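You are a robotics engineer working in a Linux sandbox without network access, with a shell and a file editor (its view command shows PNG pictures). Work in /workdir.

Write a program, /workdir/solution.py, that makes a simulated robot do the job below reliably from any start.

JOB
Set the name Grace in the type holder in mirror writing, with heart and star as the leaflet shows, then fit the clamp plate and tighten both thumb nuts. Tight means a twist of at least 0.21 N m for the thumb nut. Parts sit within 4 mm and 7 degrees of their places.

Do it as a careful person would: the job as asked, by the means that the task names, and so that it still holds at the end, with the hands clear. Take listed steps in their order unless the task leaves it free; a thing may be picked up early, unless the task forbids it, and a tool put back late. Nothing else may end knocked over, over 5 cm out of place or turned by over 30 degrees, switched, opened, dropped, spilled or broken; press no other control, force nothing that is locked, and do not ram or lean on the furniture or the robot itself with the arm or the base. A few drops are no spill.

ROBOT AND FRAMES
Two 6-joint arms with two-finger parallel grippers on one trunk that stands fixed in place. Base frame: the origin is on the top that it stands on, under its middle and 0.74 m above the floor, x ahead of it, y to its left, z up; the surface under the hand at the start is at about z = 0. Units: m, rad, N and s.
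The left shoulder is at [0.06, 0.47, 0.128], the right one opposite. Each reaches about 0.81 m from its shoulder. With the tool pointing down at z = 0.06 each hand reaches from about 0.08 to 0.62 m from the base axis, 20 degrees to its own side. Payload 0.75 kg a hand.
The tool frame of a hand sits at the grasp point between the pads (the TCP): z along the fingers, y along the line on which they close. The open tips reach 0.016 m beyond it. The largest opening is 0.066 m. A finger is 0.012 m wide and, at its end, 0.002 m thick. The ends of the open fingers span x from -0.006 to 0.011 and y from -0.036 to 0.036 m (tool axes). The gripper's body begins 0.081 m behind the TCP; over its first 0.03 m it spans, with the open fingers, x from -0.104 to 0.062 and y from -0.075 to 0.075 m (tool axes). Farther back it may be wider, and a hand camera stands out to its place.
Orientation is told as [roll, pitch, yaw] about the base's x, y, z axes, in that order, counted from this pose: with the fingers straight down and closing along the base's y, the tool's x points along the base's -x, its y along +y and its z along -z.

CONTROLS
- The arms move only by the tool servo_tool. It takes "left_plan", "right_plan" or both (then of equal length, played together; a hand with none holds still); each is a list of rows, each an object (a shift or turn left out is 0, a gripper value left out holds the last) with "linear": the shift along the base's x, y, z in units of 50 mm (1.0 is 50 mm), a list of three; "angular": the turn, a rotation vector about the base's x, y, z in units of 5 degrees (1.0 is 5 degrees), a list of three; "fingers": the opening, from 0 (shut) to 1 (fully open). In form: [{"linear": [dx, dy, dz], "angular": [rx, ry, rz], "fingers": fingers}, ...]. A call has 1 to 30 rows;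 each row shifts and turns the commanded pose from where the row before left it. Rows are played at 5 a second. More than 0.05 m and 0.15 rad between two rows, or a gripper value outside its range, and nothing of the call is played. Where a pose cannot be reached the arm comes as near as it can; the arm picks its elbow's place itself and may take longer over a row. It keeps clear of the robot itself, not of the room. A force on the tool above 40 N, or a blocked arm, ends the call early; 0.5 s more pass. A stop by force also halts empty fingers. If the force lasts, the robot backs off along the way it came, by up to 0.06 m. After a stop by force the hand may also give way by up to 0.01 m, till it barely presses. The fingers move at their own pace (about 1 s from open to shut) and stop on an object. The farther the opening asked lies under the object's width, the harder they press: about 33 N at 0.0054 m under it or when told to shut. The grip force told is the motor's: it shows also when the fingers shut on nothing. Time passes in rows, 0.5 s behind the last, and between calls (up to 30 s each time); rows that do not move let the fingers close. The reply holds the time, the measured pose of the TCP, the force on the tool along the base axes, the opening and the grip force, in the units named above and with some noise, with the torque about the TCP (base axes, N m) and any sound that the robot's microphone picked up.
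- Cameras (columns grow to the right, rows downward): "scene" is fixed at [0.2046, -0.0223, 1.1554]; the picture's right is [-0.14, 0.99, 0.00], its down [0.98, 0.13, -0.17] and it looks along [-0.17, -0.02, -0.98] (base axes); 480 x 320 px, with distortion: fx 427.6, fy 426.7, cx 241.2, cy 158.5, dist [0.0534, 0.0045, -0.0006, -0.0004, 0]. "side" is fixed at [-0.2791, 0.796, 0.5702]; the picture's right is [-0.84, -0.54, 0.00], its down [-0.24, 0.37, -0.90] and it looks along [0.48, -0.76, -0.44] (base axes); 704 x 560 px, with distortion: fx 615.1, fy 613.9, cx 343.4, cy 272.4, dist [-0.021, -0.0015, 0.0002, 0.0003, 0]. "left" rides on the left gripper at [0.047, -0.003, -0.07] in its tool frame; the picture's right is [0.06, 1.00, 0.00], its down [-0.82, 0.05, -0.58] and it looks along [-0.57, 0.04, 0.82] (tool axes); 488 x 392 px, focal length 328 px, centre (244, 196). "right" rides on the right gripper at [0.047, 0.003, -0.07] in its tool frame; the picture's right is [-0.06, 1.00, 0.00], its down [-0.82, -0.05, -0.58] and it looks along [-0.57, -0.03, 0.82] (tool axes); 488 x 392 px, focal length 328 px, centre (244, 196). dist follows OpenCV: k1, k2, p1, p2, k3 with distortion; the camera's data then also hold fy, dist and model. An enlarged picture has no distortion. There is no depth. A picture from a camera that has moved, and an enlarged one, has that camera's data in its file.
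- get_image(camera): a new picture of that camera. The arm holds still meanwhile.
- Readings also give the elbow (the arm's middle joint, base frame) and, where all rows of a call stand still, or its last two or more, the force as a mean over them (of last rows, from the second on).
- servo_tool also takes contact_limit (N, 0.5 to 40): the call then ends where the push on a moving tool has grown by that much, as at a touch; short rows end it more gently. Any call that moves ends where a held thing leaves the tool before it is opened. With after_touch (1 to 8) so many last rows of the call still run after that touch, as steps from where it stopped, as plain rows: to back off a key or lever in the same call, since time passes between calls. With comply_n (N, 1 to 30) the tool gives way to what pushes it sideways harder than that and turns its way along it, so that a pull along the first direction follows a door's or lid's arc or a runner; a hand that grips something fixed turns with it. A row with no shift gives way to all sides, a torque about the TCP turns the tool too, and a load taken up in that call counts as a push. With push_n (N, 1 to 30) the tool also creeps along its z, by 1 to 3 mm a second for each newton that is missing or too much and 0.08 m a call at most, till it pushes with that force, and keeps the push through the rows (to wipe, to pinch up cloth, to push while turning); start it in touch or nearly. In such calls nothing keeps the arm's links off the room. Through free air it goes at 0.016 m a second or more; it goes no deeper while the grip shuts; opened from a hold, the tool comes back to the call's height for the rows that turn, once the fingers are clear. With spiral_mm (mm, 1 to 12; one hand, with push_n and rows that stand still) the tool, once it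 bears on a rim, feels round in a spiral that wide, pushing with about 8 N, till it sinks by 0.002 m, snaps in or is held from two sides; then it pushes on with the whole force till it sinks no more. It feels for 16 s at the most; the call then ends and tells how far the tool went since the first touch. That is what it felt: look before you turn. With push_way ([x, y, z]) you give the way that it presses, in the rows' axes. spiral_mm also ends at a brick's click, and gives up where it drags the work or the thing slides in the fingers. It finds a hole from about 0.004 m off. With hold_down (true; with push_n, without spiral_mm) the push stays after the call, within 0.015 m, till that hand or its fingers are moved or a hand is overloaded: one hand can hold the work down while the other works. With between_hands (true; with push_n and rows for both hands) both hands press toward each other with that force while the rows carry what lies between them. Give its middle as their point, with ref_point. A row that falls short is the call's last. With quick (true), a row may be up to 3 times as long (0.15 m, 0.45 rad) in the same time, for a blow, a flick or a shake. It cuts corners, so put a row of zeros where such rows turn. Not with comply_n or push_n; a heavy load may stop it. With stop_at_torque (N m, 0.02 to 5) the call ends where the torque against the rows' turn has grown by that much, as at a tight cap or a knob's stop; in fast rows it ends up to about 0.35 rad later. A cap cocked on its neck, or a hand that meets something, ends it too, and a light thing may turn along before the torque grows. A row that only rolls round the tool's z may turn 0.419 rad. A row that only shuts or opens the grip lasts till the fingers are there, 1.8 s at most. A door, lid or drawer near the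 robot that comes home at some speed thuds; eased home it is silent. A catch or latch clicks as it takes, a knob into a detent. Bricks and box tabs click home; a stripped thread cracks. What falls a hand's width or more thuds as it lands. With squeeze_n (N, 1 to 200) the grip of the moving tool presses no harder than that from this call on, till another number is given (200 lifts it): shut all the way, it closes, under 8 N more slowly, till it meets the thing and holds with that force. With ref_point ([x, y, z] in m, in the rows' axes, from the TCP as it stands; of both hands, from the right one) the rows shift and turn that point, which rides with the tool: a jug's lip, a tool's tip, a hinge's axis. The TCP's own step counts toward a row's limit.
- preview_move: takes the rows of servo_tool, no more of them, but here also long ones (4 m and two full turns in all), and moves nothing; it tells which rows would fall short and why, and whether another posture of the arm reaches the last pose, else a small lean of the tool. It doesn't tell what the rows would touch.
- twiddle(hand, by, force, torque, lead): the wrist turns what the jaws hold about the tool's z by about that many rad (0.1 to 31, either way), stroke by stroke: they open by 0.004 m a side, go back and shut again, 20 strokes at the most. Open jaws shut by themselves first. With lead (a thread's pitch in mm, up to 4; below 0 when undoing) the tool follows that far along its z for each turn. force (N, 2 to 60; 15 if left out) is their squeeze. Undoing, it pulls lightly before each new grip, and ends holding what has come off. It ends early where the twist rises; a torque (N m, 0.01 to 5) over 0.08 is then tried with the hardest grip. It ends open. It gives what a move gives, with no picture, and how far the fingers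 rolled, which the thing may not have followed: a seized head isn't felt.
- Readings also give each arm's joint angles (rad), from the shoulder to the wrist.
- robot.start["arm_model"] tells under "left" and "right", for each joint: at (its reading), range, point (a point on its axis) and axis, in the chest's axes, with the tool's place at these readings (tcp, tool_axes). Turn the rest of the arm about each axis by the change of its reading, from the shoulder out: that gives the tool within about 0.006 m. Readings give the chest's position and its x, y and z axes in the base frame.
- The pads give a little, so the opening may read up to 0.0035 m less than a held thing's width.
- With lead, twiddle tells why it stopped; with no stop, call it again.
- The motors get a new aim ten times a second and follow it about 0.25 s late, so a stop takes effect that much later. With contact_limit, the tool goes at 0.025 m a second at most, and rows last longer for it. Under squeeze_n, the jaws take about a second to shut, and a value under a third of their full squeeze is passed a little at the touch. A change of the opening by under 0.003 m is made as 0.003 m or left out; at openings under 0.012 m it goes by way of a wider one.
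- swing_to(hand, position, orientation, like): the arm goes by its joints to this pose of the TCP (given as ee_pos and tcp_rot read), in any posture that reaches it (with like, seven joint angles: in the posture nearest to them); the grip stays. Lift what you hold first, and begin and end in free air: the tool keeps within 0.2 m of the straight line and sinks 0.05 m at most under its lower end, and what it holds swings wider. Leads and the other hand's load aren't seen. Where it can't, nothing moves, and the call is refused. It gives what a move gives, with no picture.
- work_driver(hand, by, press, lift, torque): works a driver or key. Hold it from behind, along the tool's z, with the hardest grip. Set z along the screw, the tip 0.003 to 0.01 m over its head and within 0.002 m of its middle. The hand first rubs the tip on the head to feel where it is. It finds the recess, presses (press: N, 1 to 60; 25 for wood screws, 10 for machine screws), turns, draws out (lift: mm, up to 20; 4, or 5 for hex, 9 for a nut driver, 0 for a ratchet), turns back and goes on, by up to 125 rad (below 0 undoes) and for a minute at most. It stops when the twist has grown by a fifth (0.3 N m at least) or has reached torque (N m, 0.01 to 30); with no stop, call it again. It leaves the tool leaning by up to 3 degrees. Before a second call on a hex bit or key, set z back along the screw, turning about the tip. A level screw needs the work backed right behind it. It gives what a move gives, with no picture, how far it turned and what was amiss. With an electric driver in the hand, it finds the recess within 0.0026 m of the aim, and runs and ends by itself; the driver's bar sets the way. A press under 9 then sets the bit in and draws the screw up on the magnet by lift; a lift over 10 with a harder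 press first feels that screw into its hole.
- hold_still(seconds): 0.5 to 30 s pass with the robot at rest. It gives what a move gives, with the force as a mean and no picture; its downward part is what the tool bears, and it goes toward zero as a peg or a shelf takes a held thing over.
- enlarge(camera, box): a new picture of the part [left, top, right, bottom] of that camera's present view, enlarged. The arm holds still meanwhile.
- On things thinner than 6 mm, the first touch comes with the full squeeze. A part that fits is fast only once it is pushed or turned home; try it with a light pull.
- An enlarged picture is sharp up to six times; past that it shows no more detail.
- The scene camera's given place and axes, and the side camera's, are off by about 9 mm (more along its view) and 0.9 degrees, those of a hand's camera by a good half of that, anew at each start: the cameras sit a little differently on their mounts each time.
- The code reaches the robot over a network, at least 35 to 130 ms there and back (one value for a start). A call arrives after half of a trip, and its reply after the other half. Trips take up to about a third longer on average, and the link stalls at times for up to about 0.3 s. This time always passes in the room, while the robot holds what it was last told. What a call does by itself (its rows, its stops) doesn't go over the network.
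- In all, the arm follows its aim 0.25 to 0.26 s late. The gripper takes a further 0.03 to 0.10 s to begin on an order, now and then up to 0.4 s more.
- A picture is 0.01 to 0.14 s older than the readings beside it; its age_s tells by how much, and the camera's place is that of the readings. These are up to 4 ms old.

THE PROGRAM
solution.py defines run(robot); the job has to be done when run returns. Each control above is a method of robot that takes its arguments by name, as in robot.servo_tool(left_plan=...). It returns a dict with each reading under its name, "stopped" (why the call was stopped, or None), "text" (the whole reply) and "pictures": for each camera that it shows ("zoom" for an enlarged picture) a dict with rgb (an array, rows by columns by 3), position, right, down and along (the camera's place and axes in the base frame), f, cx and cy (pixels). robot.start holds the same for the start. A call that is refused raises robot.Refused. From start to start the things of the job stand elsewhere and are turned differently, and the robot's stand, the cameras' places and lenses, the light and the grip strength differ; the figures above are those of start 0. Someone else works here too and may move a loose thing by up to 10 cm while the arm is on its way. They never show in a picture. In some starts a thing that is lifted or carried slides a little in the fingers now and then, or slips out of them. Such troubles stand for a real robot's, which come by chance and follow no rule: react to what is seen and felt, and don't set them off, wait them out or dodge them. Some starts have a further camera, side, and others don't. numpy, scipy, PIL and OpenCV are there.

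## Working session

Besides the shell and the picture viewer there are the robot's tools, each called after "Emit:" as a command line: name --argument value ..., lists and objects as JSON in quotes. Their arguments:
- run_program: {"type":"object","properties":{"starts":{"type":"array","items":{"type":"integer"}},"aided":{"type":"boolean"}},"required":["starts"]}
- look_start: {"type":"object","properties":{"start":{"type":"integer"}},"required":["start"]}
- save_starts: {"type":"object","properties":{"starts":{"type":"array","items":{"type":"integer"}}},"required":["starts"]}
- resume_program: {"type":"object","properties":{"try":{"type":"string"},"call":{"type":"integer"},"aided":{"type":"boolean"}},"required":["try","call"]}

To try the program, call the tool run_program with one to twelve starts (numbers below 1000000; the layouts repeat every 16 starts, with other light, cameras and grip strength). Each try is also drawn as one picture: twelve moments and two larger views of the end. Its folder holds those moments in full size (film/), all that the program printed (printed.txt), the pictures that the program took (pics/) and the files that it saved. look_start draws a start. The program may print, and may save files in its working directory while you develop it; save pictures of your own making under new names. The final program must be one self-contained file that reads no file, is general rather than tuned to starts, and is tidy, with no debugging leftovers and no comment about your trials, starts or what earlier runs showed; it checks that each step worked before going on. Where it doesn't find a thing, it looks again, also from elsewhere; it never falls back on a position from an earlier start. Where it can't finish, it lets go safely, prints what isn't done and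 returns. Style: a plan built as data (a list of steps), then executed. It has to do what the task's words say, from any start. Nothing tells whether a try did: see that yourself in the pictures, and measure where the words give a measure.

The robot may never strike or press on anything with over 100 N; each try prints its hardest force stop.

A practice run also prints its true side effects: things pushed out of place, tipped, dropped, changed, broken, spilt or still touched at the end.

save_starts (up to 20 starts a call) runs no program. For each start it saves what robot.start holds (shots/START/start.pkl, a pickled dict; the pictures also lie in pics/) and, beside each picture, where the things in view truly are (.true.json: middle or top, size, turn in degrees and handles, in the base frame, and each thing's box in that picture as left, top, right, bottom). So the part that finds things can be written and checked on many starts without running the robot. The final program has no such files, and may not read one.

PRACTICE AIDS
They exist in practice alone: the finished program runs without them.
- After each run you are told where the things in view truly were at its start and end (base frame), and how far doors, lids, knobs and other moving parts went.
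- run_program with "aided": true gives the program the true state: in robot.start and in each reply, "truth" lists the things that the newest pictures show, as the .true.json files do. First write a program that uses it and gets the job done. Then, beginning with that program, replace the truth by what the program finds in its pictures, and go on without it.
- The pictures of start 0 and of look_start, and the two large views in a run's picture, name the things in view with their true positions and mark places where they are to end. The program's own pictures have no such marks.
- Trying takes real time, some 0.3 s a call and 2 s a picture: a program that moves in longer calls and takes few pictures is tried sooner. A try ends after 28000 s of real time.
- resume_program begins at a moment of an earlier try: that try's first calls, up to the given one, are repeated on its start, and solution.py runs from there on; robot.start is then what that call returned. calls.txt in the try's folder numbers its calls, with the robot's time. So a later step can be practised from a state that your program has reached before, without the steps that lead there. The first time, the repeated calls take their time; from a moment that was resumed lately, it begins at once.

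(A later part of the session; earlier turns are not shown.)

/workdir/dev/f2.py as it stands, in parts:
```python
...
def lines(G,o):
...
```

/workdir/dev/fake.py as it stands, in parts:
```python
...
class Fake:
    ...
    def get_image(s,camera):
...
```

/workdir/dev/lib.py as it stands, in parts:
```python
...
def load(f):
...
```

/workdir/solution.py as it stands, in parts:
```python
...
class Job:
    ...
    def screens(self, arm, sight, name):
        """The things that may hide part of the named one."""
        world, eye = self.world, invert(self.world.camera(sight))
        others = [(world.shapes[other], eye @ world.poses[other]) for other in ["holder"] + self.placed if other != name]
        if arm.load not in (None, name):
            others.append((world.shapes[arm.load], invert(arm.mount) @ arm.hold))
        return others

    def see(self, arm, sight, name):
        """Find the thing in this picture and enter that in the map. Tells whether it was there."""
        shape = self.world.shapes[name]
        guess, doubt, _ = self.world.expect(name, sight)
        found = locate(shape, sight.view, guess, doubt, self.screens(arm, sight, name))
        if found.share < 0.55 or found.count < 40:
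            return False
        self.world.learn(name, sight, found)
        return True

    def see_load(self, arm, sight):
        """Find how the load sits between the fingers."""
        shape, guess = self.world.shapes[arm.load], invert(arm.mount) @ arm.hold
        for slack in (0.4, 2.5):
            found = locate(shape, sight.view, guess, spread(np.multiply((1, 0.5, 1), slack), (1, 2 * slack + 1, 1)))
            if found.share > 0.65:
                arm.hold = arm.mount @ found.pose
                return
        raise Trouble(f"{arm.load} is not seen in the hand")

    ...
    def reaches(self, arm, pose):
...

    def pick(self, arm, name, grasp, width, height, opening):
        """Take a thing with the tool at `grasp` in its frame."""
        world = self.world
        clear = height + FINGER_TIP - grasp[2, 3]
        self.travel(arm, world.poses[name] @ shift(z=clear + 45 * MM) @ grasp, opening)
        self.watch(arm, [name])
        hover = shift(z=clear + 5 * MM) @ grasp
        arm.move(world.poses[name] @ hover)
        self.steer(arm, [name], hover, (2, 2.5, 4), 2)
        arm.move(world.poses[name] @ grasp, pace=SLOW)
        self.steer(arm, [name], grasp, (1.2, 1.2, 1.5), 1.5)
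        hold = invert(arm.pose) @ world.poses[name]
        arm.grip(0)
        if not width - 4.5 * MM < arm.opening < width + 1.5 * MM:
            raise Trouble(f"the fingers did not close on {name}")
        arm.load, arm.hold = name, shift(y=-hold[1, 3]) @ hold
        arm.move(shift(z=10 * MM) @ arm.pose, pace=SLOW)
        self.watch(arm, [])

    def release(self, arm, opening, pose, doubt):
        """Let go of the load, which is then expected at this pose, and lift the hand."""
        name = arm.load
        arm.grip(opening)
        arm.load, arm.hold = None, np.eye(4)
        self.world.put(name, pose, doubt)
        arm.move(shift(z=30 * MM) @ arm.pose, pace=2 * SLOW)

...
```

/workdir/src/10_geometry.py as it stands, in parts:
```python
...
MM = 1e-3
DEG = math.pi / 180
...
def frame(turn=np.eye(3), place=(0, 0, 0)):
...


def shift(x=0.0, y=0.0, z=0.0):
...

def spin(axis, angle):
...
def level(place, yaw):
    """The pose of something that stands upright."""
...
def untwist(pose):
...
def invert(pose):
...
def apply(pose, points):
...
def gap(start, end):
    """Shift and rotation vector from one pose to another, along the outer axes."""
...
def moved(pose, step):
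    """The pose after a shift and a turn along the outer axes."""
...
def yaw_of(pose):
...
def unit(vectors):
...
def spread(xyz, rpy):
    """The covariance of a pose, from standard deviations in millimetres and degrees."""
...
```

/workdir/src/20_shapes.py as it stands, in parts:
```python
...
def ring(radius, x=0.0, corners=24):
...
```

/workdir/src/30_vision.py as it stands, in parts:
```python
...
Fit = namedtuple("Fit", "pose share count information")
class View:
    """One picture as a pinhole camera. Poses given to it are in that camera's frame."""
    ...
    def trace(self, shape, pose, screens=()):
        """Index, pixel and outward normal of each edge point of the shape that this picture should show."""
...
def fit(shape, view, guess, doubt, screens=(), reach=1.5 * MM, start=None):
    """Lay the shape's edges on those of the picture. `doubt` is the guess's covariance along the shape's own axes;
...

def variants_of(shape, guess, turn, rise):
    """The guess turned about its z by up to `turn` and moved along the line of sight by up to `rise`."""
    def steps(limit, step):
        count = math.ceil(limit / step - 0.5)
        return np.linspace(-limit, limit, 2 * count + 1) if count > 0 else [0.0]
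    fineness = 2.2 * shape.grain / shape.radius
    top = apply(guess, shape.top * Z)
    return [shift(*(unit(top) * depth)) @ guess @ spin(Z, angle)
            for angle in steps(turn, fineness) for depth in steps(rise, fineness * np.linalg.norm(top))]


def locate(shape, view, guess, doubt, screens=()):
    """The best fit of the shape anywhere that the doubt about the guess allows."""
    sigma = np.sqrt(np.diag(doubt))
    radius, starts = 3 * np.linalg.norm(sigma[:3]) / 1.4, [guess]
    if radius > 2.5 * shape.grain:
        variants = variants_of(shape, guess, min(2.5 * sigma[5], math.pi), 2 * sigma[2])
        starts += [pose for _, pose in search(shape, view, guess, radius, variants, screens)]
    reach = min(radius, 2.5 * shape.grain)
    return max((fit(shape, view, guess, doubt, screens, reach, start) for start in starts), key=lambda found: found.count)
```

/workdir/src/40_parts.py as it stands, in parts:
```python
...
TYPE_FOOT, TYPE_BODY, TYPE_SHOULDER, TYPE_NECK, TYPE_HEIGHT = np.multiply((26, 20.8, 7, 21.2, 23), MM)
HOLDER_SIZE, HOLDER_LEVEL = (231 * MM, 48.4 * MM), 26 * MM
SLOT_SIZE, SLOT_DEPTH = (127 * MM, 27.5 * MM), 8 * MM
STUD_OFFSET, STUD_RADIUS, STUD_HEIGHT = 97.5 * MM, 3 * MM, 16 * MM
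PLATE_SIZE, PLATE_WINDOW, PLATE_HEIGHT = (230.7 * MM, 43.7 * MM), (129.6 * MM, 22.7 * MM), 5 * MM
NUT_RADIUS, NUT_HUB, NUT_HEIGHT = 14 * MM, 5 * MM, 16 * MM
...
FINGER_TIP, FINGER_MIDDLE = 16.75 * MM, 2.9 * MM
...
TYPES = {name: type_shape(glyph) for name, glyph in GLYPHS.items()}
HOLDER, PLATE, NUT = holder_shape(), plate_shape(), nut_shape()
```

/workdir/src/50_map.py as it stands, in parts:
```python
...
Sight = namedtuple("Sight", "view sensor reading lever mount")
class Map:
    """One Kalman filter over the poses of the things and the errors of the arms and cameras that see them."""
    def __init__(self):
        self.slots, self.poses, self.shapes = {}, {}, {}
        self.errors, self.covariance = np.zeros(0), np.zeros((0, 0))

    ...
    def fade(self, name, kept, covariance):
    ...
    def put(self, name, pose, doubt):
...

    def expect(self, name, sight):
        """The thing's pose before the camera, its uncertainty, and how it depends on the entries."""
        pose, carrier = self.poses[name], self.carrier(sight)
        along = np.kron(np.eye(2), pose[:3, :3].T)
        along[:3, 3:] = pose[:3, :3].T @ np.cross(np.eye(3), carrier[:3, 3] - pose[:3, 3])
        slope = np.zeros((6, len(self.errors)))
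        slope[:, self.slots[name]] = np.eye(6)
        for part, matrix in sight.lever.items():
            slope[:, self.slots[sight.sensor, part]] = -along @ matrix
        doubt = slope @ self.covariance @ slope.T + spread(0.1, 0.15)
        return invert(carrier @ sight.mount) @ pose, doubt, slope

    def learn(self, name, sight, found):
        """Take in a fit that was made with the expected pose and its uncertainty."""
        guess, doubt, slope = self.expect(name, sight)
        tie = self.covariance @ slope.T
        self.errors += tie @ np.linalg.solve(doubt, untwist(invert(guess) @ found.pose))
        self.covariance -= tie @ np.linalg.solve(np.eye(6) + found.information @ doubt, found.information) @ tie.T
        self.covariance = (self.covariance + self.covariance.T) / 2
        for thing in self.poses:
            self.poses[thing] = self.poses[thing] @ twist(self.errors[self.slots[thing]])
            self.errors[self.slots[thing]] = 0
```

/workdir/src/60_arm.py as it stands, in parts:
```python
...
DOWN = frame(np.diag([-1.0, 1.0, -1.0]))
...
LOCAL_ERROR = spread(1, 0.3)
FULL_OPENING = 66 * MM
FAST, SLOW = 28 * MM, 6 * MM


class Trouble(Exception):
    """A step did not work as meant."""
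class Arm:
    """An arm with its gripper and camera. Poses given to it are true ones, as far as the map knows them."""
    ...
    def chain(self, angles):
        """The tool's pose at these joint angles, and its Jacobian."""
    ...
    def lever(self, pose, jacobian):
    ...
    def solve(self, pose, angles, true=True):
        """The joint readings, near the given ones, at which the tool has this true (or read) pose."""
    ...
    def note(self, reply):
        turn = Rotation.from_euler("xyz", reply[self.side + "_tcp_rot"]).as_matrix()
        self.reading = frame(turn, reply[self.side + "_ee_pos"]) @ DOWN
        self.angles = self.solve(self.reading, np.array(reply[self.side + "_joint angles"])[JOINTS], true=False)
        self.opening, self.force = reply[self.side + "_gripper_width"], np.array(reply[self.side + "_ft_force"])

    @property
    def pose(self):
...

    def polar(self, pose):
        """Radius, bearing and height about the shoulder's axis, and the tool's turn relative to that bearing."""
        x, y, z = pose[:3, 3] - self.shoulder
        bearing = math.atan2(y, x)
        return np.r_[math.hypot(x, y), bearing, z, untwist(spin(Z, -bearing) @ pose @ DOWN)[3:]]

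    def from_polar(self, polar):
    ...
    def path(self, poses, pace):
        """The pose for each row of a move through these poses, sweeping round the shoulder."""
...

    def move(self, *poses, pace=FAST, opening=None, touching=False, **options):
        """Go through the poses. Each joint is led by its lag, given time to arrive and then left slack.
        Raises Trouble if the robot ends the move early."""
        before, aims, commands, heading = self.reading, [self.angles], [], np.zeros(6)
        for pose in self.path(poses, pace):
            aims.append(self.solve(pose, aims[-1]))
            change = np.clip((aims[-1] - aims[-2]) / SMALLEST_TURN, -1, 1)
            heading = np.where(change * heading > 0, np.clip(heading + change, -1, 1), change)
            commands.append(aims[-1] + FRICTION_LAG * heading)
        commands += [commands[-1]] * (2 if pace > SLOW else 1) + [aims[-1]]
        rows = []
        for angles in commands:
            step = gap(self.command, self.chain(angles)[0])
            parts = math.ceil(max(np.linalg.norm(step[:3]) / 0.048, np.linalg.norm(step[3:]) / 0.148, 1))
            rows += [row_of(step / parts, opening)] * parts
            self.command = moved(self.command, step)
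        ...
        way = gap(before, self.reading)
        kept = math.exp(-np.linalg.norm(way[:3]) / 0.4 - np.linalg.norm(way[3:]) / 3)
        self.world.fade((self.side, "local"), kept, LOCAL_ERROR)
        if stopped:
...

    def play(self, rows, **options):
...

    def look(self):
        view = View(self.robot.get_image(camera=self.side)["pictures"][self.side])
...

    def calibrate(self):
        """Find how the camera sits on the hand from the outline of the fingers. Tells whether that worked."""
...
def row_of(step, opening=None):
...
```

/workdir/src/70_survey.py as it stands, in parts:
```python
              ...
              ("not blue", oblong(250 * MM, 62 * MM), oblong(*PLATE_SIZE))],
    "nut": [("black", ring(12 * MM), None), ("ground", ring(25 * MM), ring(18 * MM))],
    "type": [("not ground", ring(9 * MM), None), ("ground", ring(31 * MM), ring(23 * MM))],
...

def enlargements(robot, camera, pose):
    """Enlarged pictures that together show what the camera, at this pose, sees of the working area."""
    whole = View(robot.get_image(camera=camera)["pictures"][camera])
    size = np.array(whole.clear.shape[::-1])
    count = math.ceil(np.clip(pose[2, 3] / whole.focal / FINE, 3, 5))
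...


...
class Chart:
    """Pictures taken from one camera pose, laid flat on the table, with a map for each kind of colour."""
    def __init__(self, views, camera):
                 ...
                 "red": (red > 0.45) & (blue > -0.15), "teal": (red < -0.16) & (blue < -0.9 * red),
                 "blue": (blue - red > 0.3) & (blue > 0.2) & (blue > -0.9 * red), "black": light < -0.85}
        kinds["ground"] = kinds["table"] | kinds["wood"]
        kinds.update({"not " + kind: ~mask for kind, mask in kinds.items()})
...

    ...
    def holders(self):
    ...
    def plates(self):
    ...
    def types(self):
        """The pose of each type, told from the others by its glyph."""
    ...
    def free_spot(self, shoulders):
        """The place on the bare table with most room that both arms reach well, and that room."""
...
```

View /workdir/tmp/a.png

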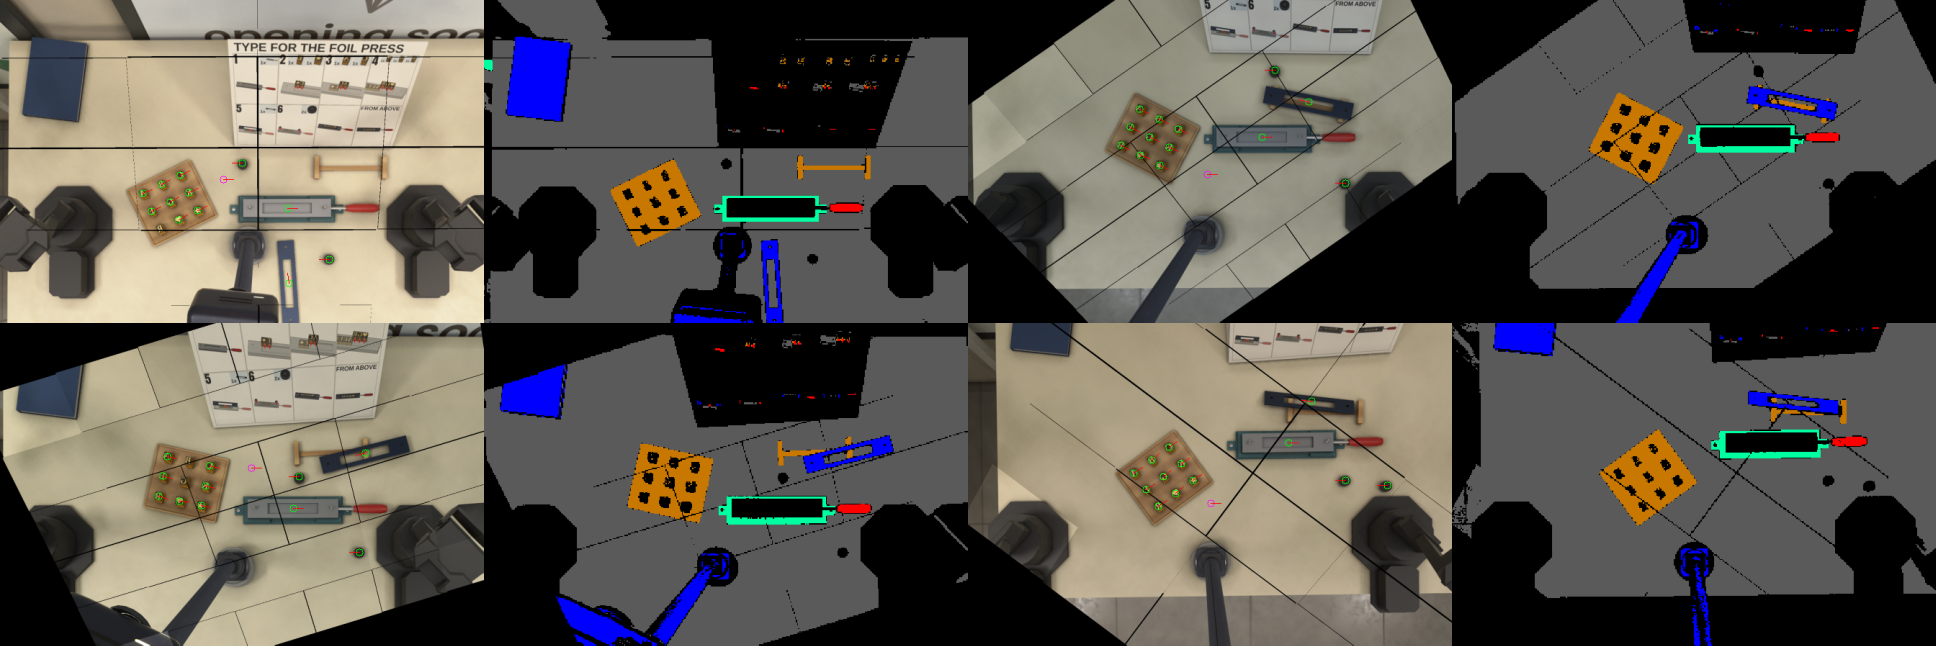

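```bash
cd /workdir && cp src/80_job.py dev/old_job.txt && python3 - <<'E'
def sub(p,a,b):
    s=open(p).read(); assert a in s,(p,a); open(p,'w').write(s.replace(a,b))
sub('src/70_survey.py','"black": light < -0.85}','\n                 "black": (light < -0.85) & (blue > -0.03)}')
sub('src/70_survey.py','(blue > -0.9 * red), \n','(blue > -0.9 * red),\n')
sub('src/70_survey.py','("ground", ring(25 * MM), ring(18 * MM))],','("ground", ring(25 * MM), ring(18 * MM)),\n            ("not black", ring(22 * MM), ring(17 * MM))],')
sub('src/50_map.py','self.slots, self.poses, self.shapes = {}, {}, {}','self.slots, self.poses = {}, {}')
sub('src/50_map.py','''    def learn(self, name, sight, found):''','''    def sighted(self, name, sight, pose, doubt):
        """Enter a thing anew of which a picture shows only the direction and the yaw."""
        camera = self.camera(sight)
        ray = unit(apply(invert(pose), camera[:3, 3]))
        information = block_diag((np.eye(3) - np.outer(ray, ray)) / (2.5 * MM) ** 2, np.diag([0, 0, 1 / (2.5 * DEG) ** 2]))
        self.put(name, pose, doubt + spread((200, 200, 0), (0, 0, 30)))
        self.learn(name, sight, Fit(invert(camera) @ pose, 1.0, 0, information))

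    def learn(self, name, sight, found):''')
sub('src/30_vision.py','''def variants_of(shape, guess, turn, rise):
    """The guess turned about its z by up to `turn` and moved along the line of sight by up to `rise`."""''','''def variants_of(shape, guess, turn, roll, rise):
    """The guess turned about its z and its x, and moved along the line of sight, by up to these amounts."""''')
sub('src/30_vision.py','''    return [shift(*(unit(top) * depth)) @ guess @ spin(Z, angle)
            for angle in steps(turn, fineness) for depth in steps(rise, fineness * np.linalg.norm(top))]''','''    return [shift(*(unit(top) * depth)) @ guess @ spin(Z, yaw) @ spin(X, tilt) for yaw in steps(turn, fineness)
            for tilt in steps(roll, 13 * DEG) for depth in steps(rise, 2 * fineness * np.linalg.norm(top))]''')
sub('src/30_vision.py','min(2.5 * sigma[5], math.pi), 2 * sigma[2])','min(2.5 * sigma[5], math.pi), 2 * sigma[3], 2 * sigma[2])')
p='src/60_arm.py'
sub(p,'''FAST, SLOW = 28 * MM, 6 * MM
''','''FAST, SLOW = 28 * MM, 6 * MM
REACH = 0.56
''')
sub(p,'''        self.opening, self.force = reply[self.side + "_gripper_width"], np.array(reply[self.side + "_ft_force"])
''','''        self.opening, self.force = reply[self.side + "_gripper_width"], np.array(reply[self.side + "_ft_force"])
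        self.torque = -self.reading[:3, 2] @ reply[self.side + "_ft_torque"]
''')
sub(p,'''    def move(self, *poses,''','''    def reaches(self, *poses):
        """Whether the arm can go through these poses with something to spare."""
        if self.polar(poses[-1] @ shift(z=-0.1))[0] > REACH:
            return False
        angles, readings = self.angles, []
        for pose in self.path(poses, 80 * MM):
            angles = self.solve(pose, angles)
            readings.append(self.chain(angles)[0])
        readings = [self.command] + readings[::-math.ceil(len(readings) / 30)][::-1]
        rows = [row_of(gap(*pair)) for pair in zip(readings, readings[1:])]
        try:
            return "every row is in reach" in self.robot.preview_move(**{self.side + "_plan": rows})["text"]
        except self.robot.Refused:
            return False

    def move(self, *poses,''')
sub(p,'''        kept = math.exp(-np.linalg.norm(way[:3]) / 0.4 - np.linalg.norm(way[3:]) / 3)
''','''        kept = math.exp(-np.linalg.norm(way[:3]) / 0.4 - np.linalg.norm(way[3:]) / 3 - 0.05 * touching)
''')
sub(p,'''    def look(self):''','''    def roll(self, angle):
        """Turn the wrist alone, about the tool's z."""
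        step = np.r_[0, 0, 0, self.command[:3, 2] * angle]
        self.command = moved(self.command, step)
        stopped = self.play([row_of(step)])
        if stopped:
            self.command = self.reading
            raise Trouble(f"the {self.side} wrist was stopped: {stopped}")

    def twiddle(self, **options):
        """Turn what the fingers hold, stroke by stroke. Tells why that ended early, if it did."""
        reply = self.robot.twiddle(hand=self.side, **options)
        self.note(reply)
        self.command, self.load, self.hold = self.reading, None, np.eye(4)
        self.world.fade((self.side, "local"), 0.5, LOCAL_ERROR)
        return reply["stopped"]

    def look(self):''')
E
cat > src/80_job.py <<'E'


# ------------------------------------------------------------------ handling things

ROW = ["star", "E", "C", "A", "R", "G", "heart"]
STUDS = {"far nut": -STUD_OFFSET, "near nut": STUD_OFFSET}
SHAPES = {**TYPES, "holder": HOLDER, "plate": PLATE, **dict.fromkeys(STUDS, NUT)}
HALF_TURN = spin(Z, math.pi)
TRAVEL_LEVEL = 58 * MM

# How a thing is taken: its width and height, the fingers' opening, the height of their tips, the place of its middle
# along the tool's x, and the turns about its own z at which it is the same to the fingers.
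Grip = namedtuple("Grip", "width height opening tips ahead turns")
GRIPS = {
    **dict.fromkeys(TYPES, Grip(TYPE_BODY, TYPE_HEIGHT, 40 * MM, 11.5 * MM, MM, [np.eye(4), HALF_TURN])),
    **dict.fromkeys(STUDS, Grip(2 * NUT_RADIUS, NUT_HEIGHT, 44 * MM, 3 * MM, 0.5 * MM,
                                [spin(Z, k * 20 * DEG) for k in range(18)])),
    "plate": Grip(PLATE_SIZE[1], PLATE_HEIGHT, 54 * MM, 0.5 * MM, 2 * MM, [np.eye(4), HALF_TURN]),
}

# Where the table is looked at from: a camera, and the bearing of the arms, counted toward the middle.
OUTLOOKS = [("scene", -45), ("scene", -80), ("right", 20), ("right", 60), ("right", 100), ("left", 50), ("left", 90)]


def grasp_of(name, lean=0.0):
    """The tool's pose in the frame of a thing that it takes, leaning about the line on which the fingers close."""
    grip = GRIPS[name]
    middle = shift(z=(grip.tips + grip.height) / 2)
    upright = DOWN @ shift(x=-grip.ahead, z=-FINGER_TIP - grip.tips)
    return shift(z=4 * MM * abs(lean)) @ middle @ spin(Y, lean) @ invert(middle) @ upright


def within(miss, xyz, rpy):
    return (abs(miss) <= np.sqrt(np.diag(spread(xyz, rpy)))).all()


class Hands:
    """Finds, takes, carries and puts down things. `known` are those whose place on the map is believed,
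    `placed` those that are in the holder."""

    def __init__(self, robot):
        self.robot, self.world = robot, Map()
        self.arms = self.left, self.right = [Arm(robot, self.world, side) for side in ("left", "right")]
        self.world.enter(("scene", "mount"), spread(12, 0.9))
        self.known, self.placed, self.room = set(), [], 0.0

    # -------------------------------------------------------------- seeing

    def survey(self, *names):
        """Look over the table, from one place after another, till these things are known."""
        for camera, bearing in OUTLOOKS:
            if self.known.issuperset(names):
                return
            for arm in self.arms:
                self.park(arm, bearing * DEG, 0.2)
            if camera == "scene":
                view = View(self.robot.get_image(camera=camera)["pictures"][camera])
                sight = Sight(view, camera, view.told, {"mount": np.eye(6)}, np.eye(4))
            else:
                sight = getattr(self, camera).look()
            pose = self.world.camera(sight)
            self.take_in(Chart(enlargements(self.robot, camera, sight.view, pose), pose), sight)
        if not self.known.issuperset(names):
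            raise Trouble("cannot find " + ", ".join(sorted(set(names) - self.known)))

    def take_in(self, chart, sight):
        """Enter in the map what the chart shows of the things that are not known."""
        poses = self.world.poses
        nuts = [nut for nut in chart.nuts()
                if all(math.dist(nut[:3, 3], poses[name][:3, 3]) > 25 * MM for name in self.known & set(STUDS))]
        found = {**chart.types(), **dict(zip(["holder"], chart.holders())), **dict(zip(["plate"], chart.plates())),
                 **dict(zip([name for name in STUDS if name not in self.known], nuts))}
        if sight.sensor == "scene":
            found["spot"], self.room = chart.free_spot([arm.shoulder for arm in self.arms])
            self.known.discard("spot")
        for name in sorted(set(found) - self.known):
            doubt = spread((0, 0, 5), (14, 3, 0)) if name == "plate" else spread((0, 0, 0.3), (0.1, 0.1, 0))
            self.world.sighted(name, sight, found[name], doubt)
            self.known.add(name)

    def screens(self, arm, sight, name):
        """The things that may hide part of the named one."""
        eye = invert(self.world.camera(sight))
        others = [(SHAPES[other], eye @ self.world.poses[other]) for other in ["holder"] + self.placed if other != name]
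        if arm.load:
            others.append((SHAPES[arm.load], invert(arm.mount) @ arm.hold))
        return others

    def see(self, arm, sight, name):
        """Find the thing in this picture and enter that in the map. Tells whether it was there."""
        guess, doubt, _ = self.world.expect(name, sight)
        screens = self.screens(arm, sight, name)
        found = locate(SHAPES[name], sight.view, guess, doubt, screens)
        if found.share < 0.55 or found.count < 40:
            return False
        if name in TYPES and math.dist(found.pose[:3, 3], guess[:3, 3]) > 8 * MM:
            if any(fit(other, sight.view, guess, doubt, screens, start=found.pose).share > found.share + 0.02
                   for other in TYPES.values()):
                return False
        self.world.learn(name, sight, found)
        return True

    def see_load(self, arm, sight):
        """Find how the load sits between the fingers. Tells whether it is there."""
        guess, best = invert(arm.mount) @ arm.hold, None
        for slack in (0.4, 2.5):
            doubt = spread(np.multiply((1, 0.5, 1), slack), (1, 2 * slack + 1, 1))
            found = locate(SHAPES[arm.load], sight.view, guess, doubt)
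            best = found if best is None or found.share > best.share + 0.05 else best
            if best.share > 0.8:
                break
        if best.share > 0.55:
            arm.hold = arm.mount @ best.pose
        return best.share > 0.55

    def watch(self, arm, marks):
        """Take a picture and find the load and the marks in it. At least one of the marks has to show."""
        sight = arm.look()
        if arm.load and not self.see_load(arm, sight):
            raise Trouble(f"{arm.load} is not seen in the hand")
        for slack in (0, 3):
            self.world.fade((arm.side, "local"), 0.999, 500 * spread(slack, slack / 6))
            if any([self.see(arm, sight, name) for name in marks]) or not marks:
                return
        if marks[0] not in self.placed:
            self.known.discard(marks[0])
        raise Trouble(f"{marks[0]} is not where it was")

    # -------------------------------------------------------------- moving

    def route(self, arm, pose):
        """The way to a pose of the tool: up, inward, round the shoulder, outward and down."""
        hanging = abs(arm.hold[2, 3]) + 0.1 * SHAPES[arm.load].radius if arm.load else FINGER_TIP
        start, end = (arm.polar(shift(z=max(0, TRAVEL_LEVEL + hanging - at[2, 3])) @ at) for at in (arm.pose, pose))
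        trunk = arm.polar(np.eye(4))[1]
        crossing = (start[1] - trunk) * (end[1] - trunk) < 0
        between = []
        if crossing or abs(end[1] - start[1]) > 25 * DEG:
            radius = np.clip(min(start[0], end[0]), 0.2, 0.27 if crossing else REACH)
            between = [np.r_[radius, at[1], max(start[2], end[2]), at[3:]] for at in (start, end)]
        return [arm.from_polar(polar) for polar in (start, *between, end)] + [pose]

    def travel(self, arm, pose, opening=None):
        arm.move(*self.route(arm, pose), opening=opening)

    def park(self, arm, bearing=50 * DEG, height=0.12):
        """Draw the hand in to its shoulder, at a bearing that is counted toward the middle."""
        inward = -np.sign(arm.shoulder[1])
        pose = arm.from_polar(np.array([0.21, inward * bearing, height, 0, 0, 0]))
        if math.dist(pose[:3, 3], arm.pose[:3, 3]) > 20 * MM:
            self.travel(arm, pose)

    def go(self, arm, anchor, goal, marks, **options):
        """Move the load, or the empty tool, to a pose in the anchor's frame, and look. Gives the miss."""
        arm.move(self.world.poses[anchor] @ goal @ invert(arm.hold), **{"pace": SLOW, **options})
        self.watch(arm, marks)
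        return gap(goal, invert(self.world.poses[anchor]) @ arm.pose @ arm.hold)

    def steer(self, arm, anchor, goal, marks, xyz, rpy):
        """Go there and correct, till the miss is within so many millimetres and degrees or hardly more."""
        for tries in range(7):
            miss = self.go(arm, anchor, goal, marks)
            if within(miss / (1 + 0.25 * tries), xyz, rpy):
                return
        raise Trouble(f"the {arm.side} hand does not come to rest over {anchor}")

    def easiest(self, arm, poses):
        """The index of the tool pose, among those in reach, that is easiest on the wrist; None without any."""
        easy = -np.sign(arm.shoulder[1]) * 45 * DEG
        for index in sorted(range(len(poses)), key=lambda index: abs(arm.polar(poses[index])[5] - easy)):
            if arm.reaches(*self.route(arm, poses[index])):
                return index
        return None

    # -------------------------------------------------------------- taking and putting down

    def approach(self, arm, name, grasp, marks):
        """Bring the open fingers round a thing, with the tool at `grasp` in its frame."""
        world, grip = self.world, GRIPS[name]
        clear = grip.height - grip.tips + 5 * MM
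        for back, height in ((20 * MM, 110 * MM), (0, 45 * MM))[world.doubt_of(name, arm.side) < 8 * MM:]:
            self.travel(arm, world.poses[name] @ shift(z=clear + height) @ grasp @ shift(x=back), grip.opening)
            self.watch(arm, marks)
        uphill = world.poses[name][2, 1]
        grasp = shift(0, 5 * MM * uphill, 2.5 * MM * abs(uphill)) @ grasp
        self.steer(arm, name, shift(z=clear) @ grasp, marks, (2, 2, 3), 2)
        self.steer(arm, name, grasp, marks, 1.2, 1.5)

    def pick(self, arm, name, turns, leans):
        """Take a thing in one of these ways. Tells whether any of them was in reach."""
        for lean in leans:
            grasps = [turn @ grasp_of(name, lean * DEG) for turn in turns]
            index = self.easiest(arm, [self.world.poses[name] @ grasp for grasp in grasps])
            if index is not None:
                break
        else:
            return False
        self.approach(arm, name, grasps[index], [name])
        hold = invert(arm.pose) @ self.world.poses[name]
        arm.grip(0, squeeze_n=200)
        if not -4.5 * MM < arm.opening - GRIPS[name].width < 1.5 * MM:
            arm.grip(GRIPS[name].opening)
            raise Trouble(f"the fingers did not close on {name}")
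        arm.load, arm.hold = name, shift(y=-hold[1, 3]) @ hold
        arm.move(shift(z=10 * MM) @ arm.pose, pace=SLOW)
        self.watch(arm, [])
        return True

    def release(self, arm, pose, doubt):
        """Let go of the load, which is then expected at this pose, and lift the hand."""
        name = arm.load
        arm.grip(GRIPS[name].width + 11 * MM)
        arm.load, arm.hold = None, np.eye(4)
        self.world.put(name, pose, doubt)
        arm.move(shift(z=30 * MM) @ arm.pose, pace=2 * SLOW)

    def put_down(self, arm):
        """Stand the load on the free spot, turned as it will be in the holder, and draw the hand back."""
        name = arm.load
        if self.room < SHAPES[name].radius + 12 * MM:
            raise Trouble(f"there is no room to put {name} down")
        spots = [self.world.poses["spot"] @ turn for turn in GRIPS[name].turns]
        spots = spots[:1] if name in TYPES and self.easiest(arm, [spots[0] @ invert(arm.hold)]) == 0 else spots
        spot = spots[self.easiest(arm, [spot @ invert(arm.hold) for spot in spots]) or 0]
        self.travel(arm, shift(z=12 * MM) @ spot @ invert(arm.hold))
        self.watch(arm, [])
        for depth in np.array([3, 7, 11]) * MM:
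            arm.move(shift(z=-depth) @ spot @ invert(arm.hold), pace=SLOW, touching=True)
            x, y, z = (arm.pose @ arm.hold)[:3, 3]
            if z > 2.5 * MM - depth:
                break
        self.release(arm, level((x, y, 0), yaw_of(spot)), spread((3, 3, 0.2), (0.1, 0.1, 3)))
        self.park(arm)

    def fetch(self, name):
        """Get a thing into the right hand, held as it is to be fitted. What that hand cannot take so
        goes to the free spot first."""
        turns = GRIPS[name].turns
        fitting = [HALF_TURN] if name in TYPES else turns, (0, -20, 20) if name == "plate" else (0,)
        if self.left.load:
            self.put_down(self.left)
        if self.right.load == name:
            return
        self.survey(name, "holder", "spot")
        self.park(self.left)
        if self.pick(self.right, name, *fitting):
            return
        self.park(self.right)
        for leans in ((0,), (22, -22, 30)):
            for arm in self.arms:
                if self.pick(arm, name, turns, leans):
                    self.put_down(arm)
                    if self.pick(self.right, name, *fitting):
                        return
                    raise Trouble(f"{name} is out of reach where it was put")
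        self.known.discard(name)
        raise Trouble(f"{name} is out of reach")

    def recover(self):
        """After trouble: find out what the hands still hold, and lift them."""
        for arm in self.arms:
            if arm.load and arm.opening < GRIPS[arm.load].width - 5 * MM:
                self.known.discard(arm.load)
                arm.load, arm.hold = None, np.eye(4)
            arm.move(shift(z=np.clip(0.09 - arm.pose[2, 3], 0, 30 * MM)) @ arm.pose, pace=2 * SLOW)


# ------------------------------------------------------------------ the job

# Where a part is aimed at one try after another, in parts of its play.
NUDGES = [(0, 0), (0, 0), (1, 0), (-1, 0), (0, -1), (0, 1), (0, 0), (1, -1), (-1, 1), (-1, -1), (1, 1), (0, 0)]
THREAD_PITCH, NUT_SEAT = 1.0, PLATE_HEIGHT
TIGHT = 0.31


def place_in_row(name):
    """The type's pose in the holder when the row is closed up at the end away from the handle."""
    before = sum(TYPES[other].width for other in ROW[:ROW.index(name)])
    return shift(before + TYPES[name].width / 2 - SLOT_SIZE[0] / 2, 0, -SLOT_DEPTH)


class Job(Hands):
    def prepare(self, _):
        for bearing in (-45, -70, -20):
            for arm in self.arms:
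                self.park(arm, bearing * DEG, 0.2)
            if all([arm.calibrate() for arm in self.arms]):
                return
        raise Trouble("the hand cameras do not show the fingers")

    def in_holder(self, name):
        return invert(self.world.poses["holder"]) @ self.world.poses[name]

    def facing(self, goal):
        """The goal for the load, turned so that the camera is on the side of the handle."""
        arm = self.right
        return max((goal @ turn for turn in GRIPS[arm.load].turns), key=lambda pose: (pose @ invert(arm.hold))[0, 0])

    def hover(self, goal, marks):
        """Carry the load to a pose over the holder, and look."""
        self.survey("holder")
        self.travel(self.right, self.world.poses["holder"] @ goal @ invert(self.right.hold))
        self.watch(self.right, marks)

    def enter(self, entry, marks, play, depth):
        """Lower the load by `depth` from the pose at which it meets its rim or stud, till it gets past that."""
        arm = self.right
        for nudge in NUDGES:
            aim = shift(*np.multiply(nudge, play) * MM) @ entry
            self.steer(arm, "holder", shift(z=2 * MM) @ aim, marks, (*np.maximum(play, 0.6), 1.2), (1.5, 1.5, 0.8))
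            miss = self.go(arm, "holder", shift(z=-depth) @ aim, marks, pace=SLOW / 2, touching=True)
            if miss[2] < 0.55 * depth:
                return
        raise Trouble(f"{arm.load} does not go in")

    def check(self, name, goal, marks, xyz, rpy):
        """See that a part that was let go of sits where it should."""
        self.watch(self.right, marks)
        self.watch(self.right, [name])
        if not within(gap(goal, self.in_holder(name)), xyz, rpy):
            raise Trouble(f"{name} does not sit right")
        self.placed.append(name)

    def set_type(self, name):
        arm, goal, marks = self.right, place_in_row(name), ["holder"] + self.placed[-2:]
        spare = SLOT_SIZE[0] / 2 - goal[0, 3] - TYPES[name].width / 2
        entry = shift(min(2.5 * MM, spare / 4), 0, SLOT_DEPTH) @ goal
        self.fetch(name)
        self.hover(shift(4 * MM, 0, 26 * MM) @ entry, marks)
        self.steer(arm, "holder", shift(3 * MM, 0, 20 * MM) @ entry, marks, (2, 3, 4), 2)
        self.steer(arm, "holder", shift(2.5 * MM, 0, 6 * MM) @ entry, marks, 2, 2)
        self.enter(entry, marks, (1.2 if spare > 5 * MM else 0.5, 0.4), 5 * MM)
        self.go(arm, "holder", shift(z=-SLOT_DEPTH - MM) @ entry, marks, pace=SLOW / 2, touching=True)
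        miss = self.go(arm, "holder", shift(-2 * MM, 1.5 * MM) @ goal, marks, pace=SLOW / 3, touching=True)
        pose = self.world.poses["holder"] @ shift(miss[0] - 2 * MM, miss[1] + 1.5 * MM) @ goal
        self.release(arm, pose, spread((0.7, 0.7, 1), 1.5))
        self.check(name, goal, marks, (2.5, 2, 2), 5)

    def fit_plate(self, name):
        arm, marks = self.right, ROW[:5]
        if not arm.load:
            for x in (-30 * MM, 30 * MM):
                self.hover(shift(x, 0, 65 * MM) @ HALF_TURN @ DOWN, ["holder"] + ROW)
        self.fetch(name)
        goal = self.facing(np.eye(4))
        self.hover(shift(z=35 * MM) @ goal, marks)
        self.steer(arm, "holder", shift(z=STUD_HEIGHT + 6 * MM) @ goal, marks, 2, 1)
        self.enter(shift(z=STUD_HEIGHT) @ goal, marks, (0.7, 0.6), 3.5 * MM)
        for y in np.array([1.5, 1, 0, 2, -1]) * MM:
            if self.go(arm, "holder", shift(0, y, 7 * MM) @ goal, marks, pace=SLOW / 2, touching=True)[2] < 3 * MM:
                break
        else:
            raise Trouble("the plate does not go over the types")
        self.go(arm, "holder", shift(0, MM, MM) @ goal, marks, pace=SLOW / 2, touching=True)
        self.release(arm, self.world.poses["holder"] @ goal, spread((0.7, 0.7, 1.5), 0.7))
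        self.check(name, goal, marks, 2.5, 2)

    def start_nut(self, name):
        """Set a nut on its stud and give it a first turn."""
        arm, marks = self.right, ["plate"] + (ROW[:2] if STUDS[name] < 0 else ROW[-2:])
        self.fetch(name)
        entry = self.facing(shift(STUDS[name], 0, STUD_HEIGHT))
        self.hover(shift(45 * MM, 0, 25 * MM) @ entry, marks)
        self.steer(arm, "holder", shift(z=8 * MM) @ entry, marks, 2, 2)
        self.enter(entry, marks, (0.6, 0.6), 3.5 * MM)
        arm.twiddle(by=2 * math.pi, force=15, torque=0.08, lead=THREAD_PITCH)
        self.placed.append(name)

    def straddle(self, name):
        """Bring the open fingers round a nut on its stud. Gives its height over its seat."""
        arm, world = self.right, self.world
        height = np.clip((arm.pose @ invert(grasp_of(name)))[2, 3] - HOLDER_LEVEL, NUT_SEAT, STUD_HEIGHT - 4 * MM)
        arm.move(shift(z=20 * MM) @ arm.pose, pace=2 * SLOW, opening=GRIPS[name].opening)
        world.put(name, world.poses["holder"] @ shift(STUDS[name], 0, height) @ HALF_TURN, spread((0.7, 0.7, 3), (1, 1, 8)))
        self.travel(arm, world.poses[name] @ shift(-40 * MM, 0, 40 * MM) @ grasp_of(name))
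        self.watch(arm, ["plate"] + (ROW[:2] if STUDS[name] < 0 else ROW[-2:]))
        if not self.see(arm, arm.look(), name):
            self.placed.remove(name)
            self.known.discard(name)
            raise Trouble(f"{name} is not on its stud")
        self.steer(arm, name, shift(z=18 * MM) @ grasp_of(name), [name, "plate"], (2, 2, 3), 2)
        self.steer(arm, name, shift(z=MM) @ grasp_of(name), [name, "plate"], 0.8, (1.5, 1.5, 10))
        return self.in_holder(name)[2, 3] - NUT_SEAT

    def screw_on(self, name):
        if name not in self.placed:
            self.start_nut(name)
        for _ in range(6):
            turns = self.straddle(name) / (THREAD_PITCH * MM)
            stopped = self.right.twiddle(by=2 * math.pi * np.clip(turns + 0.7, 1, 3), force=15, torque=0.08, lead=THREAD_PITCH)
            if stopped and turns < 4:
                return
        raise Trouble(f"{name} does not run down")

    def tighten(self, name):
        arm = self.right
        for _ in range(5):
            if self.straddle(name) > 1.5 * MM:
                self.screw_on(name)
                continue
            arm.grip(0, squeeze_n=200)
            torques = [0.0, 0.0]
            while min(torques[-2:]) < TIGHT and len(torques) < 24:
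                arm.roll((2 if torques[-1] > 0.1 else 5) * DEG)
                torques.append(arm.torque)
            arm.grip(GRIPS[name].opening)
            if min(torques[-2:]) >= TIGHT:
                return
        raise Trouble(f"{name} does not get tight")

    def leave(self, _):
        """Put down whatever is held and draw the hands back."""
        for arm in self.arms:
            if arm.load:
                self.put_down(arm)
            self.park(arm, height=0.2)


TRIES = 5
PLAN = [
    ("find the hand cameras' places", Job.prepare, None),
    *((f"set the type {name}", Job.set_type, name) for name in ROW),
    ("fit the clamp plate", Job.fit_plate, "plate"),
    *((f"screw on the {name}", Job.screw_on, name) for name in STUDS),
    *((f"tighten the {name}", Job.tighten, name) for name in STUDS),
]


def attempt(job, words, action, name):
    """Do one step, and try again after trouble. Tells whether it was done."""
    for tries in range(TRIES):
        try:
            if tries:
                job.recover()
            action(job, name)
            return True
        except (Trouble, job.robot.Refused) as trouble:
            print(f"{words}: {trouble}")
    return False


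def run(robot):
    job, steps = Job(robot), list(PLAN)
    while steps and attempt(job, *steps[0]):
        steps.pop(0)
    if not attempt(job, "clear the hands", Job.leave, None):
        steps.append(("clear the hands",))
    print("Not done: " + "; ".join(step[0] for step in steps) if steps else "Done.")
E
python3 - <<'E'
def sub(p,a,b):
    s=open(p).read(); assert a in s,(p,a); open(p,'w').write(s.replace(a,b))
p='/workdir/src/70_survey.py'
sub(p,'''def enlargements(robot, camera, pose):
    """Enlarged pictures that together show what the camera, at this pose, sees of the working area."""
    whole = View(robot.get_image(camera=camera)["pictures"][camera])
''','''def enlargements(robot, camera, whole, pose):
    """Enlarged pictures that together show what the whole view, from this pose, holds of the working area."""
''')
p='/workdir/src/50_map.py'
sub(p,'''    def expect(self, name, sight):
        """The thing's pose before the camera, its uncertainty, and how it depends on the entries."""
''','''    def expect(self, name, sight):
        """The thing's pose before the camera, its uncertainty, and how it depends on the entries."""
''')
p='/workdir/src/60_arm.py'
sub(p,'''    def polar(self, pose):''','''    def doubt(self, name, pose):
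        """How far off a thing would seem to be, as a standard deviation, with the tool at this pose."""
        reading, jacobian = self.chain(self.solve(self.path([pose], FAST)[-1], self.angles))
        sight = Sight(None, self.side, reading, self.lever(reading, jacobian), self.mount)
        return math.sqrt(np.diag(self.world.expect(name, sight)[1])[:3].max())

    def polar(self, pose):''')
sub(p,"self.solve(self.path([pose], FAST)[-1], self.angles))","self.solve(pose, self.angles))")
sub('/workdir/src/80_job.py','''        for back, height in ((20 * MM, 110 * MM), (0, 45 * MM))[world.doubt_of(name, arm.side) < 8 * MM:]:
''','''        looks = [(20 * MM, 110 * MM)] * (arm.doubt(name, world.poses[name] @ grasp) > 8 * MM) + [(0, 45 * MM)]
        for back, height in looks:
''')
E
cat > dev/tail.py <<'E'


# ---- dev only
import pickle as _pickle, time as _time, traceback as _tb, base64 as _b64, zlib as _z
np.set_printoptions(precision=2, suppress=True, linewidth=200)
def mmdeg(v): return np.r_[v[:3]*1e3, np.degrees(v[3:])]
class _Log:
    def __init__(s, robot):
        s.r=robot; s.log=[('start',{},s.strip(robot.start))]; s.start=robot.start; s.Refused=robot.Refused; s.notes=[]; s.last=robot.start; s.lines=[]; s.base=globals().get('BASE',0)
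    def strip(s, r):
        d=dict(r); d['pictures']={c:{k:v for k,v in p.items() if k!='rgb'} for c,p in r.get('pictures',{}).items()}; return d
    def __getattr__(s, name):
        def f(**k):
            try: r=getattr(s.r,name)(**k)
            except s.Refused as e:
                s.log.append((name,k,{'refused':str(e)})); s.say('REFUSED',name,e); raise
            s.log.append((name,k,s.strip(r)))
            if 'time' in r: s.last=r
            if r.get('stopped') or name=='twiddle' or 'sound' in r.get('text',''): s.say('  !',name,r.get('stopped'),[l for l in r['text'].split('\n') if 'sound' in l or 'rolled' in l])
            return r
        return f
    def say(s,*a): s.lines.append('%d t%.0f '%(len(s.log)-1,s.last.get('time',0))+' '.join(str(x) for x in a))
    def save(s): _pickle.dump((s.log,s.notes),open('log.pkl','wb')); open('trace.txt','w').write('\n'.join(s.lines)+'\n')
_locate=locate
def locate(shape,view,guess,doubt,screens=()):
    t=_time.process_time(); f=_locate(shape,view,guess,doubt,screens)
    nm=lambda sh:next(k for k,v in {**TYPES,**{k:v for k,v in globals().items() if isinstance(v,Shape)}}.items() if v is sh)
    LOG.notes.append(dict(kind='fit',call=len(LOG.log)-1,shape=nm(shape),guess=guess,doubt=doubt,fit=tuple(f),screens=[(nm(a),b) for a,b in screens],clear=cv2.imencode('.png',view.clear)[1],cpu=_time.process_time()-t))
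    return f
def _trace(cls,name,show):
    f=getattr(cls,name)
    def g(self,*a,**k):
        r=f(self,*a,**k); LOG.say(' ',name,*show(self,r,*a)); return r
    setattr(cls,name,g)
def _fits(): return ' '.join('%s%.2f'%(n['shape'][:2],n['fit'][1]) for n in LOG.notes if n['kind']=='fit' and n['call']==len(LOG.log)-1)
_trace(Hands,'go',lambda s,r,arm,anchor,goal,marks:(arm.side[0],anchor,(goal[:3,3]*1e3).round(1),'miss',mmdeg(r).round(1),'F',arm.force,_fits()))
_trace(Hands,'pick',lambda s,r,arm,name,*a:(arm.side,name,r,mmdeg(untwist(DOWN@arm.hold)).round(1),arm.opening))
_trace(Hands,'put_down',lambda s,r,arm:(arm.side,))
_trace(Hands,'take_in',lambda s,r,chart,sight:(sorted(s.known),'room %.3f'%s.room,' '.join('%s%.2f'%(r[1][:2],r[0]) for r in sorted(getattr(chart,'readings',[]),key=lambda r:-r[0])[:11])))
_trace(Job,'straddle',lambda s,r,name:(name,round(r*1e3,2)))
_trace(Job,'check',lambda s,r,name,goal,*a:(name,mmdeg(gap(goal,s.in_holder(name))).round(1),_fits()))
_trace(Arm,'roll',lambda s,r,a:(round(a/DEG),round(s.torque,2),round(yaw_of(s.reading)/DEG,1)))
_print=print
def print(*a): LOG.say('##',*a); _print(LOG.lines[-1][:220])
def _state(job): return dict(world=job.world.__dict__,arms=[{k:v for k,v in a.__dict__.items() if k not in('robot','world')} for a in job.arms],job={k:v for k,v in job.__dict__.items() if k not in('robot','world','arms','left','right')})
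_attempt=attempt
def attempt(job,words,action,name):
    LOG.say('STEP',words); LOG.notes.append(dict(kind='state',call=len(LOG.log)-1+LOG.base,step=words,state=_pickle.dumps(_state(job))))
    r=_attempt(job,words,action,name); LOG.save(); return r
if 'STATE' in globals():
    def _init(job,robot):
        S=_pickle.loads(_z.decompress(_b64.b64decode(STATE))); job.robot=robot; job.world=Map(); job.world.__dict__.update(S['world']); job.__dict__.update(S['job'])
        job.arms=job.left,job.right=[Arm.__new__(Arm) for _ in range(2)]
        for a,d in zip(job.arms,S['arms']): a.__dict__.update(d,robot=robot,world=job.world)
    Job.__init__=_init; PLAN=PLAN[([p[0] for p in PLAN]+['clear the hands']).index(STEP):]
if 'UNTIL' in globals(): PLAN=PLAN[:[p[0] for p in PLAN].index(UNTIL)+1]
_run=run
def run(robot):
    global LOG
    LOG=_Log(robot)
    try: _run(LOG)
    except Exception: _print(_tb.format_exc())
    finally:
        LOG.save(); _print('calls',len(LOG.log),'time',LOG.last['time'],'cpu',round(_time.process_time(),1))
E
cat > dev/resume.py <<'E'
# python3 dev/resume.py RUN "step words" ["until words"] [extra files] : build a dev program that starts at that step
import sys,glob,pickle,base64,zlib,os
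d=glob.glob('/workdir/runs/'+sys.argv[1]+'*')[0]; L,N=pickle.load(open(d+'/log.pkl','rb'))
n=[n for n in N if n['kind']=='state' and sys.argv[2] in n['step']][0]
s='\nSTATE=%r\nSTEP=%r\nBASE=%d\n'%(base64.b64encode(zlib.compress(n['state'])).decode(),n['step'],n['call'])
if len(sys.argv)>3 and sys.argv[3]: s+='UNTIL=%r\n'%sys.argv[3]
open('/workdir/tmp/state.py','w').write(s); os.system('/workdir/build.sh dev tmp/state.py '+' '.join(sys.argv[4:])); print('resume',os.path.basename(d),n['call'])
E
python3 dev/s3.py 022 | cut -c1-330; ./build.sh dev && python3 dev/fake.py 19 2>&1 | tail -20
```

```text
runs/022_start16 36 cpu 4.7 H [array([-23, -19,   0])] [0.62, 0.05] P [array([-18, -18,   2])] [0.61, 0.28] N [array([-24, -18]), array([-21, -16])] [1.0, 0.92, 0.42, 0.31] spot [0.15 0.05] 0.053
   types [-23. -21.   1.] odd {'R': None} z {np.float64(0.005)} he0.97 st0.95 K0.94 C0.93 G0.93 A0.92 B0.90 E0.88 st0.62 he0.55 R0.54 he0.54
runs/022_start19 36 cpu 4.8 H [array([13, 15,  0])] [0.7, 0.07] P [array([16, 14, -1])] [0.89, 0.28] N [array([14, 15]), array([12, 14])] [0.95, 0.79, 0.41, 0.4] spot [0.17 0.01] 0.062
   types [12. 21.  1.] odd {} z {np.float64(0.005)} st0.95 K0.93 G0.92 C0.91 A0.89 E0.83 R0.80 B0.71 he0.70 he0.59 he0.58 st0.55
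runs/022_start21 36 cpu 4.8 H [array([-13,  17,   0])] [0.69, 0.06] P [array([-10,  14,   0])] [0.87, 0.35] N [array([-15,  14]), array([-11,  18])] [0.98, 0.95, 0.38, 0.37] spot [ 0.24 -0.03] 0.066
   types [-12.  25.   1.] odd {'B': None, 'G': None} z {np.float64(0.005)} he0.96 R0.92 st0.91 K0.91 C0.88 A0.87 E0.77 G0.67 B0.61 he0.53 he0.51 he0.51
runs/022_start25 36 cpu 4.7 H [array([ 9, -4,  0])] [0.69, 0.06] P [array([11, -7,  1])] [0.58, 0.34] N [array([ 6, -6]), array([  9, -10])] [1.0, 0.98, 0.39, 0.39] spot [ 0.15 -0.  ] 0.041
   types [2. 5. 1.] odd {} z {np.float64(0.005)} he0.95 C0.95 A0.94 st0.94 K0.94 G0.94 B0.90 E0.78 R0.78 st0.62 he0.59 he0.50
1361 solution.py
98 t46 ## set the type star: cannot find star
196 t94 ## set the type star: cannot find star
294 t142 ## set the type star: cannot find star
392 t190 ## set the type star: cannot find star
490 t238 ## set the type star: cannot find star
492 t243 ## Not done: set the type star; set the type E; set the type C; set the type A; set the type R; set the type G; set the type heart; fit the clamp plate; screw on the far nut; screw on the near nut; tighten the f
calls 493 time 242.79999999999995 cpu 152.8
```

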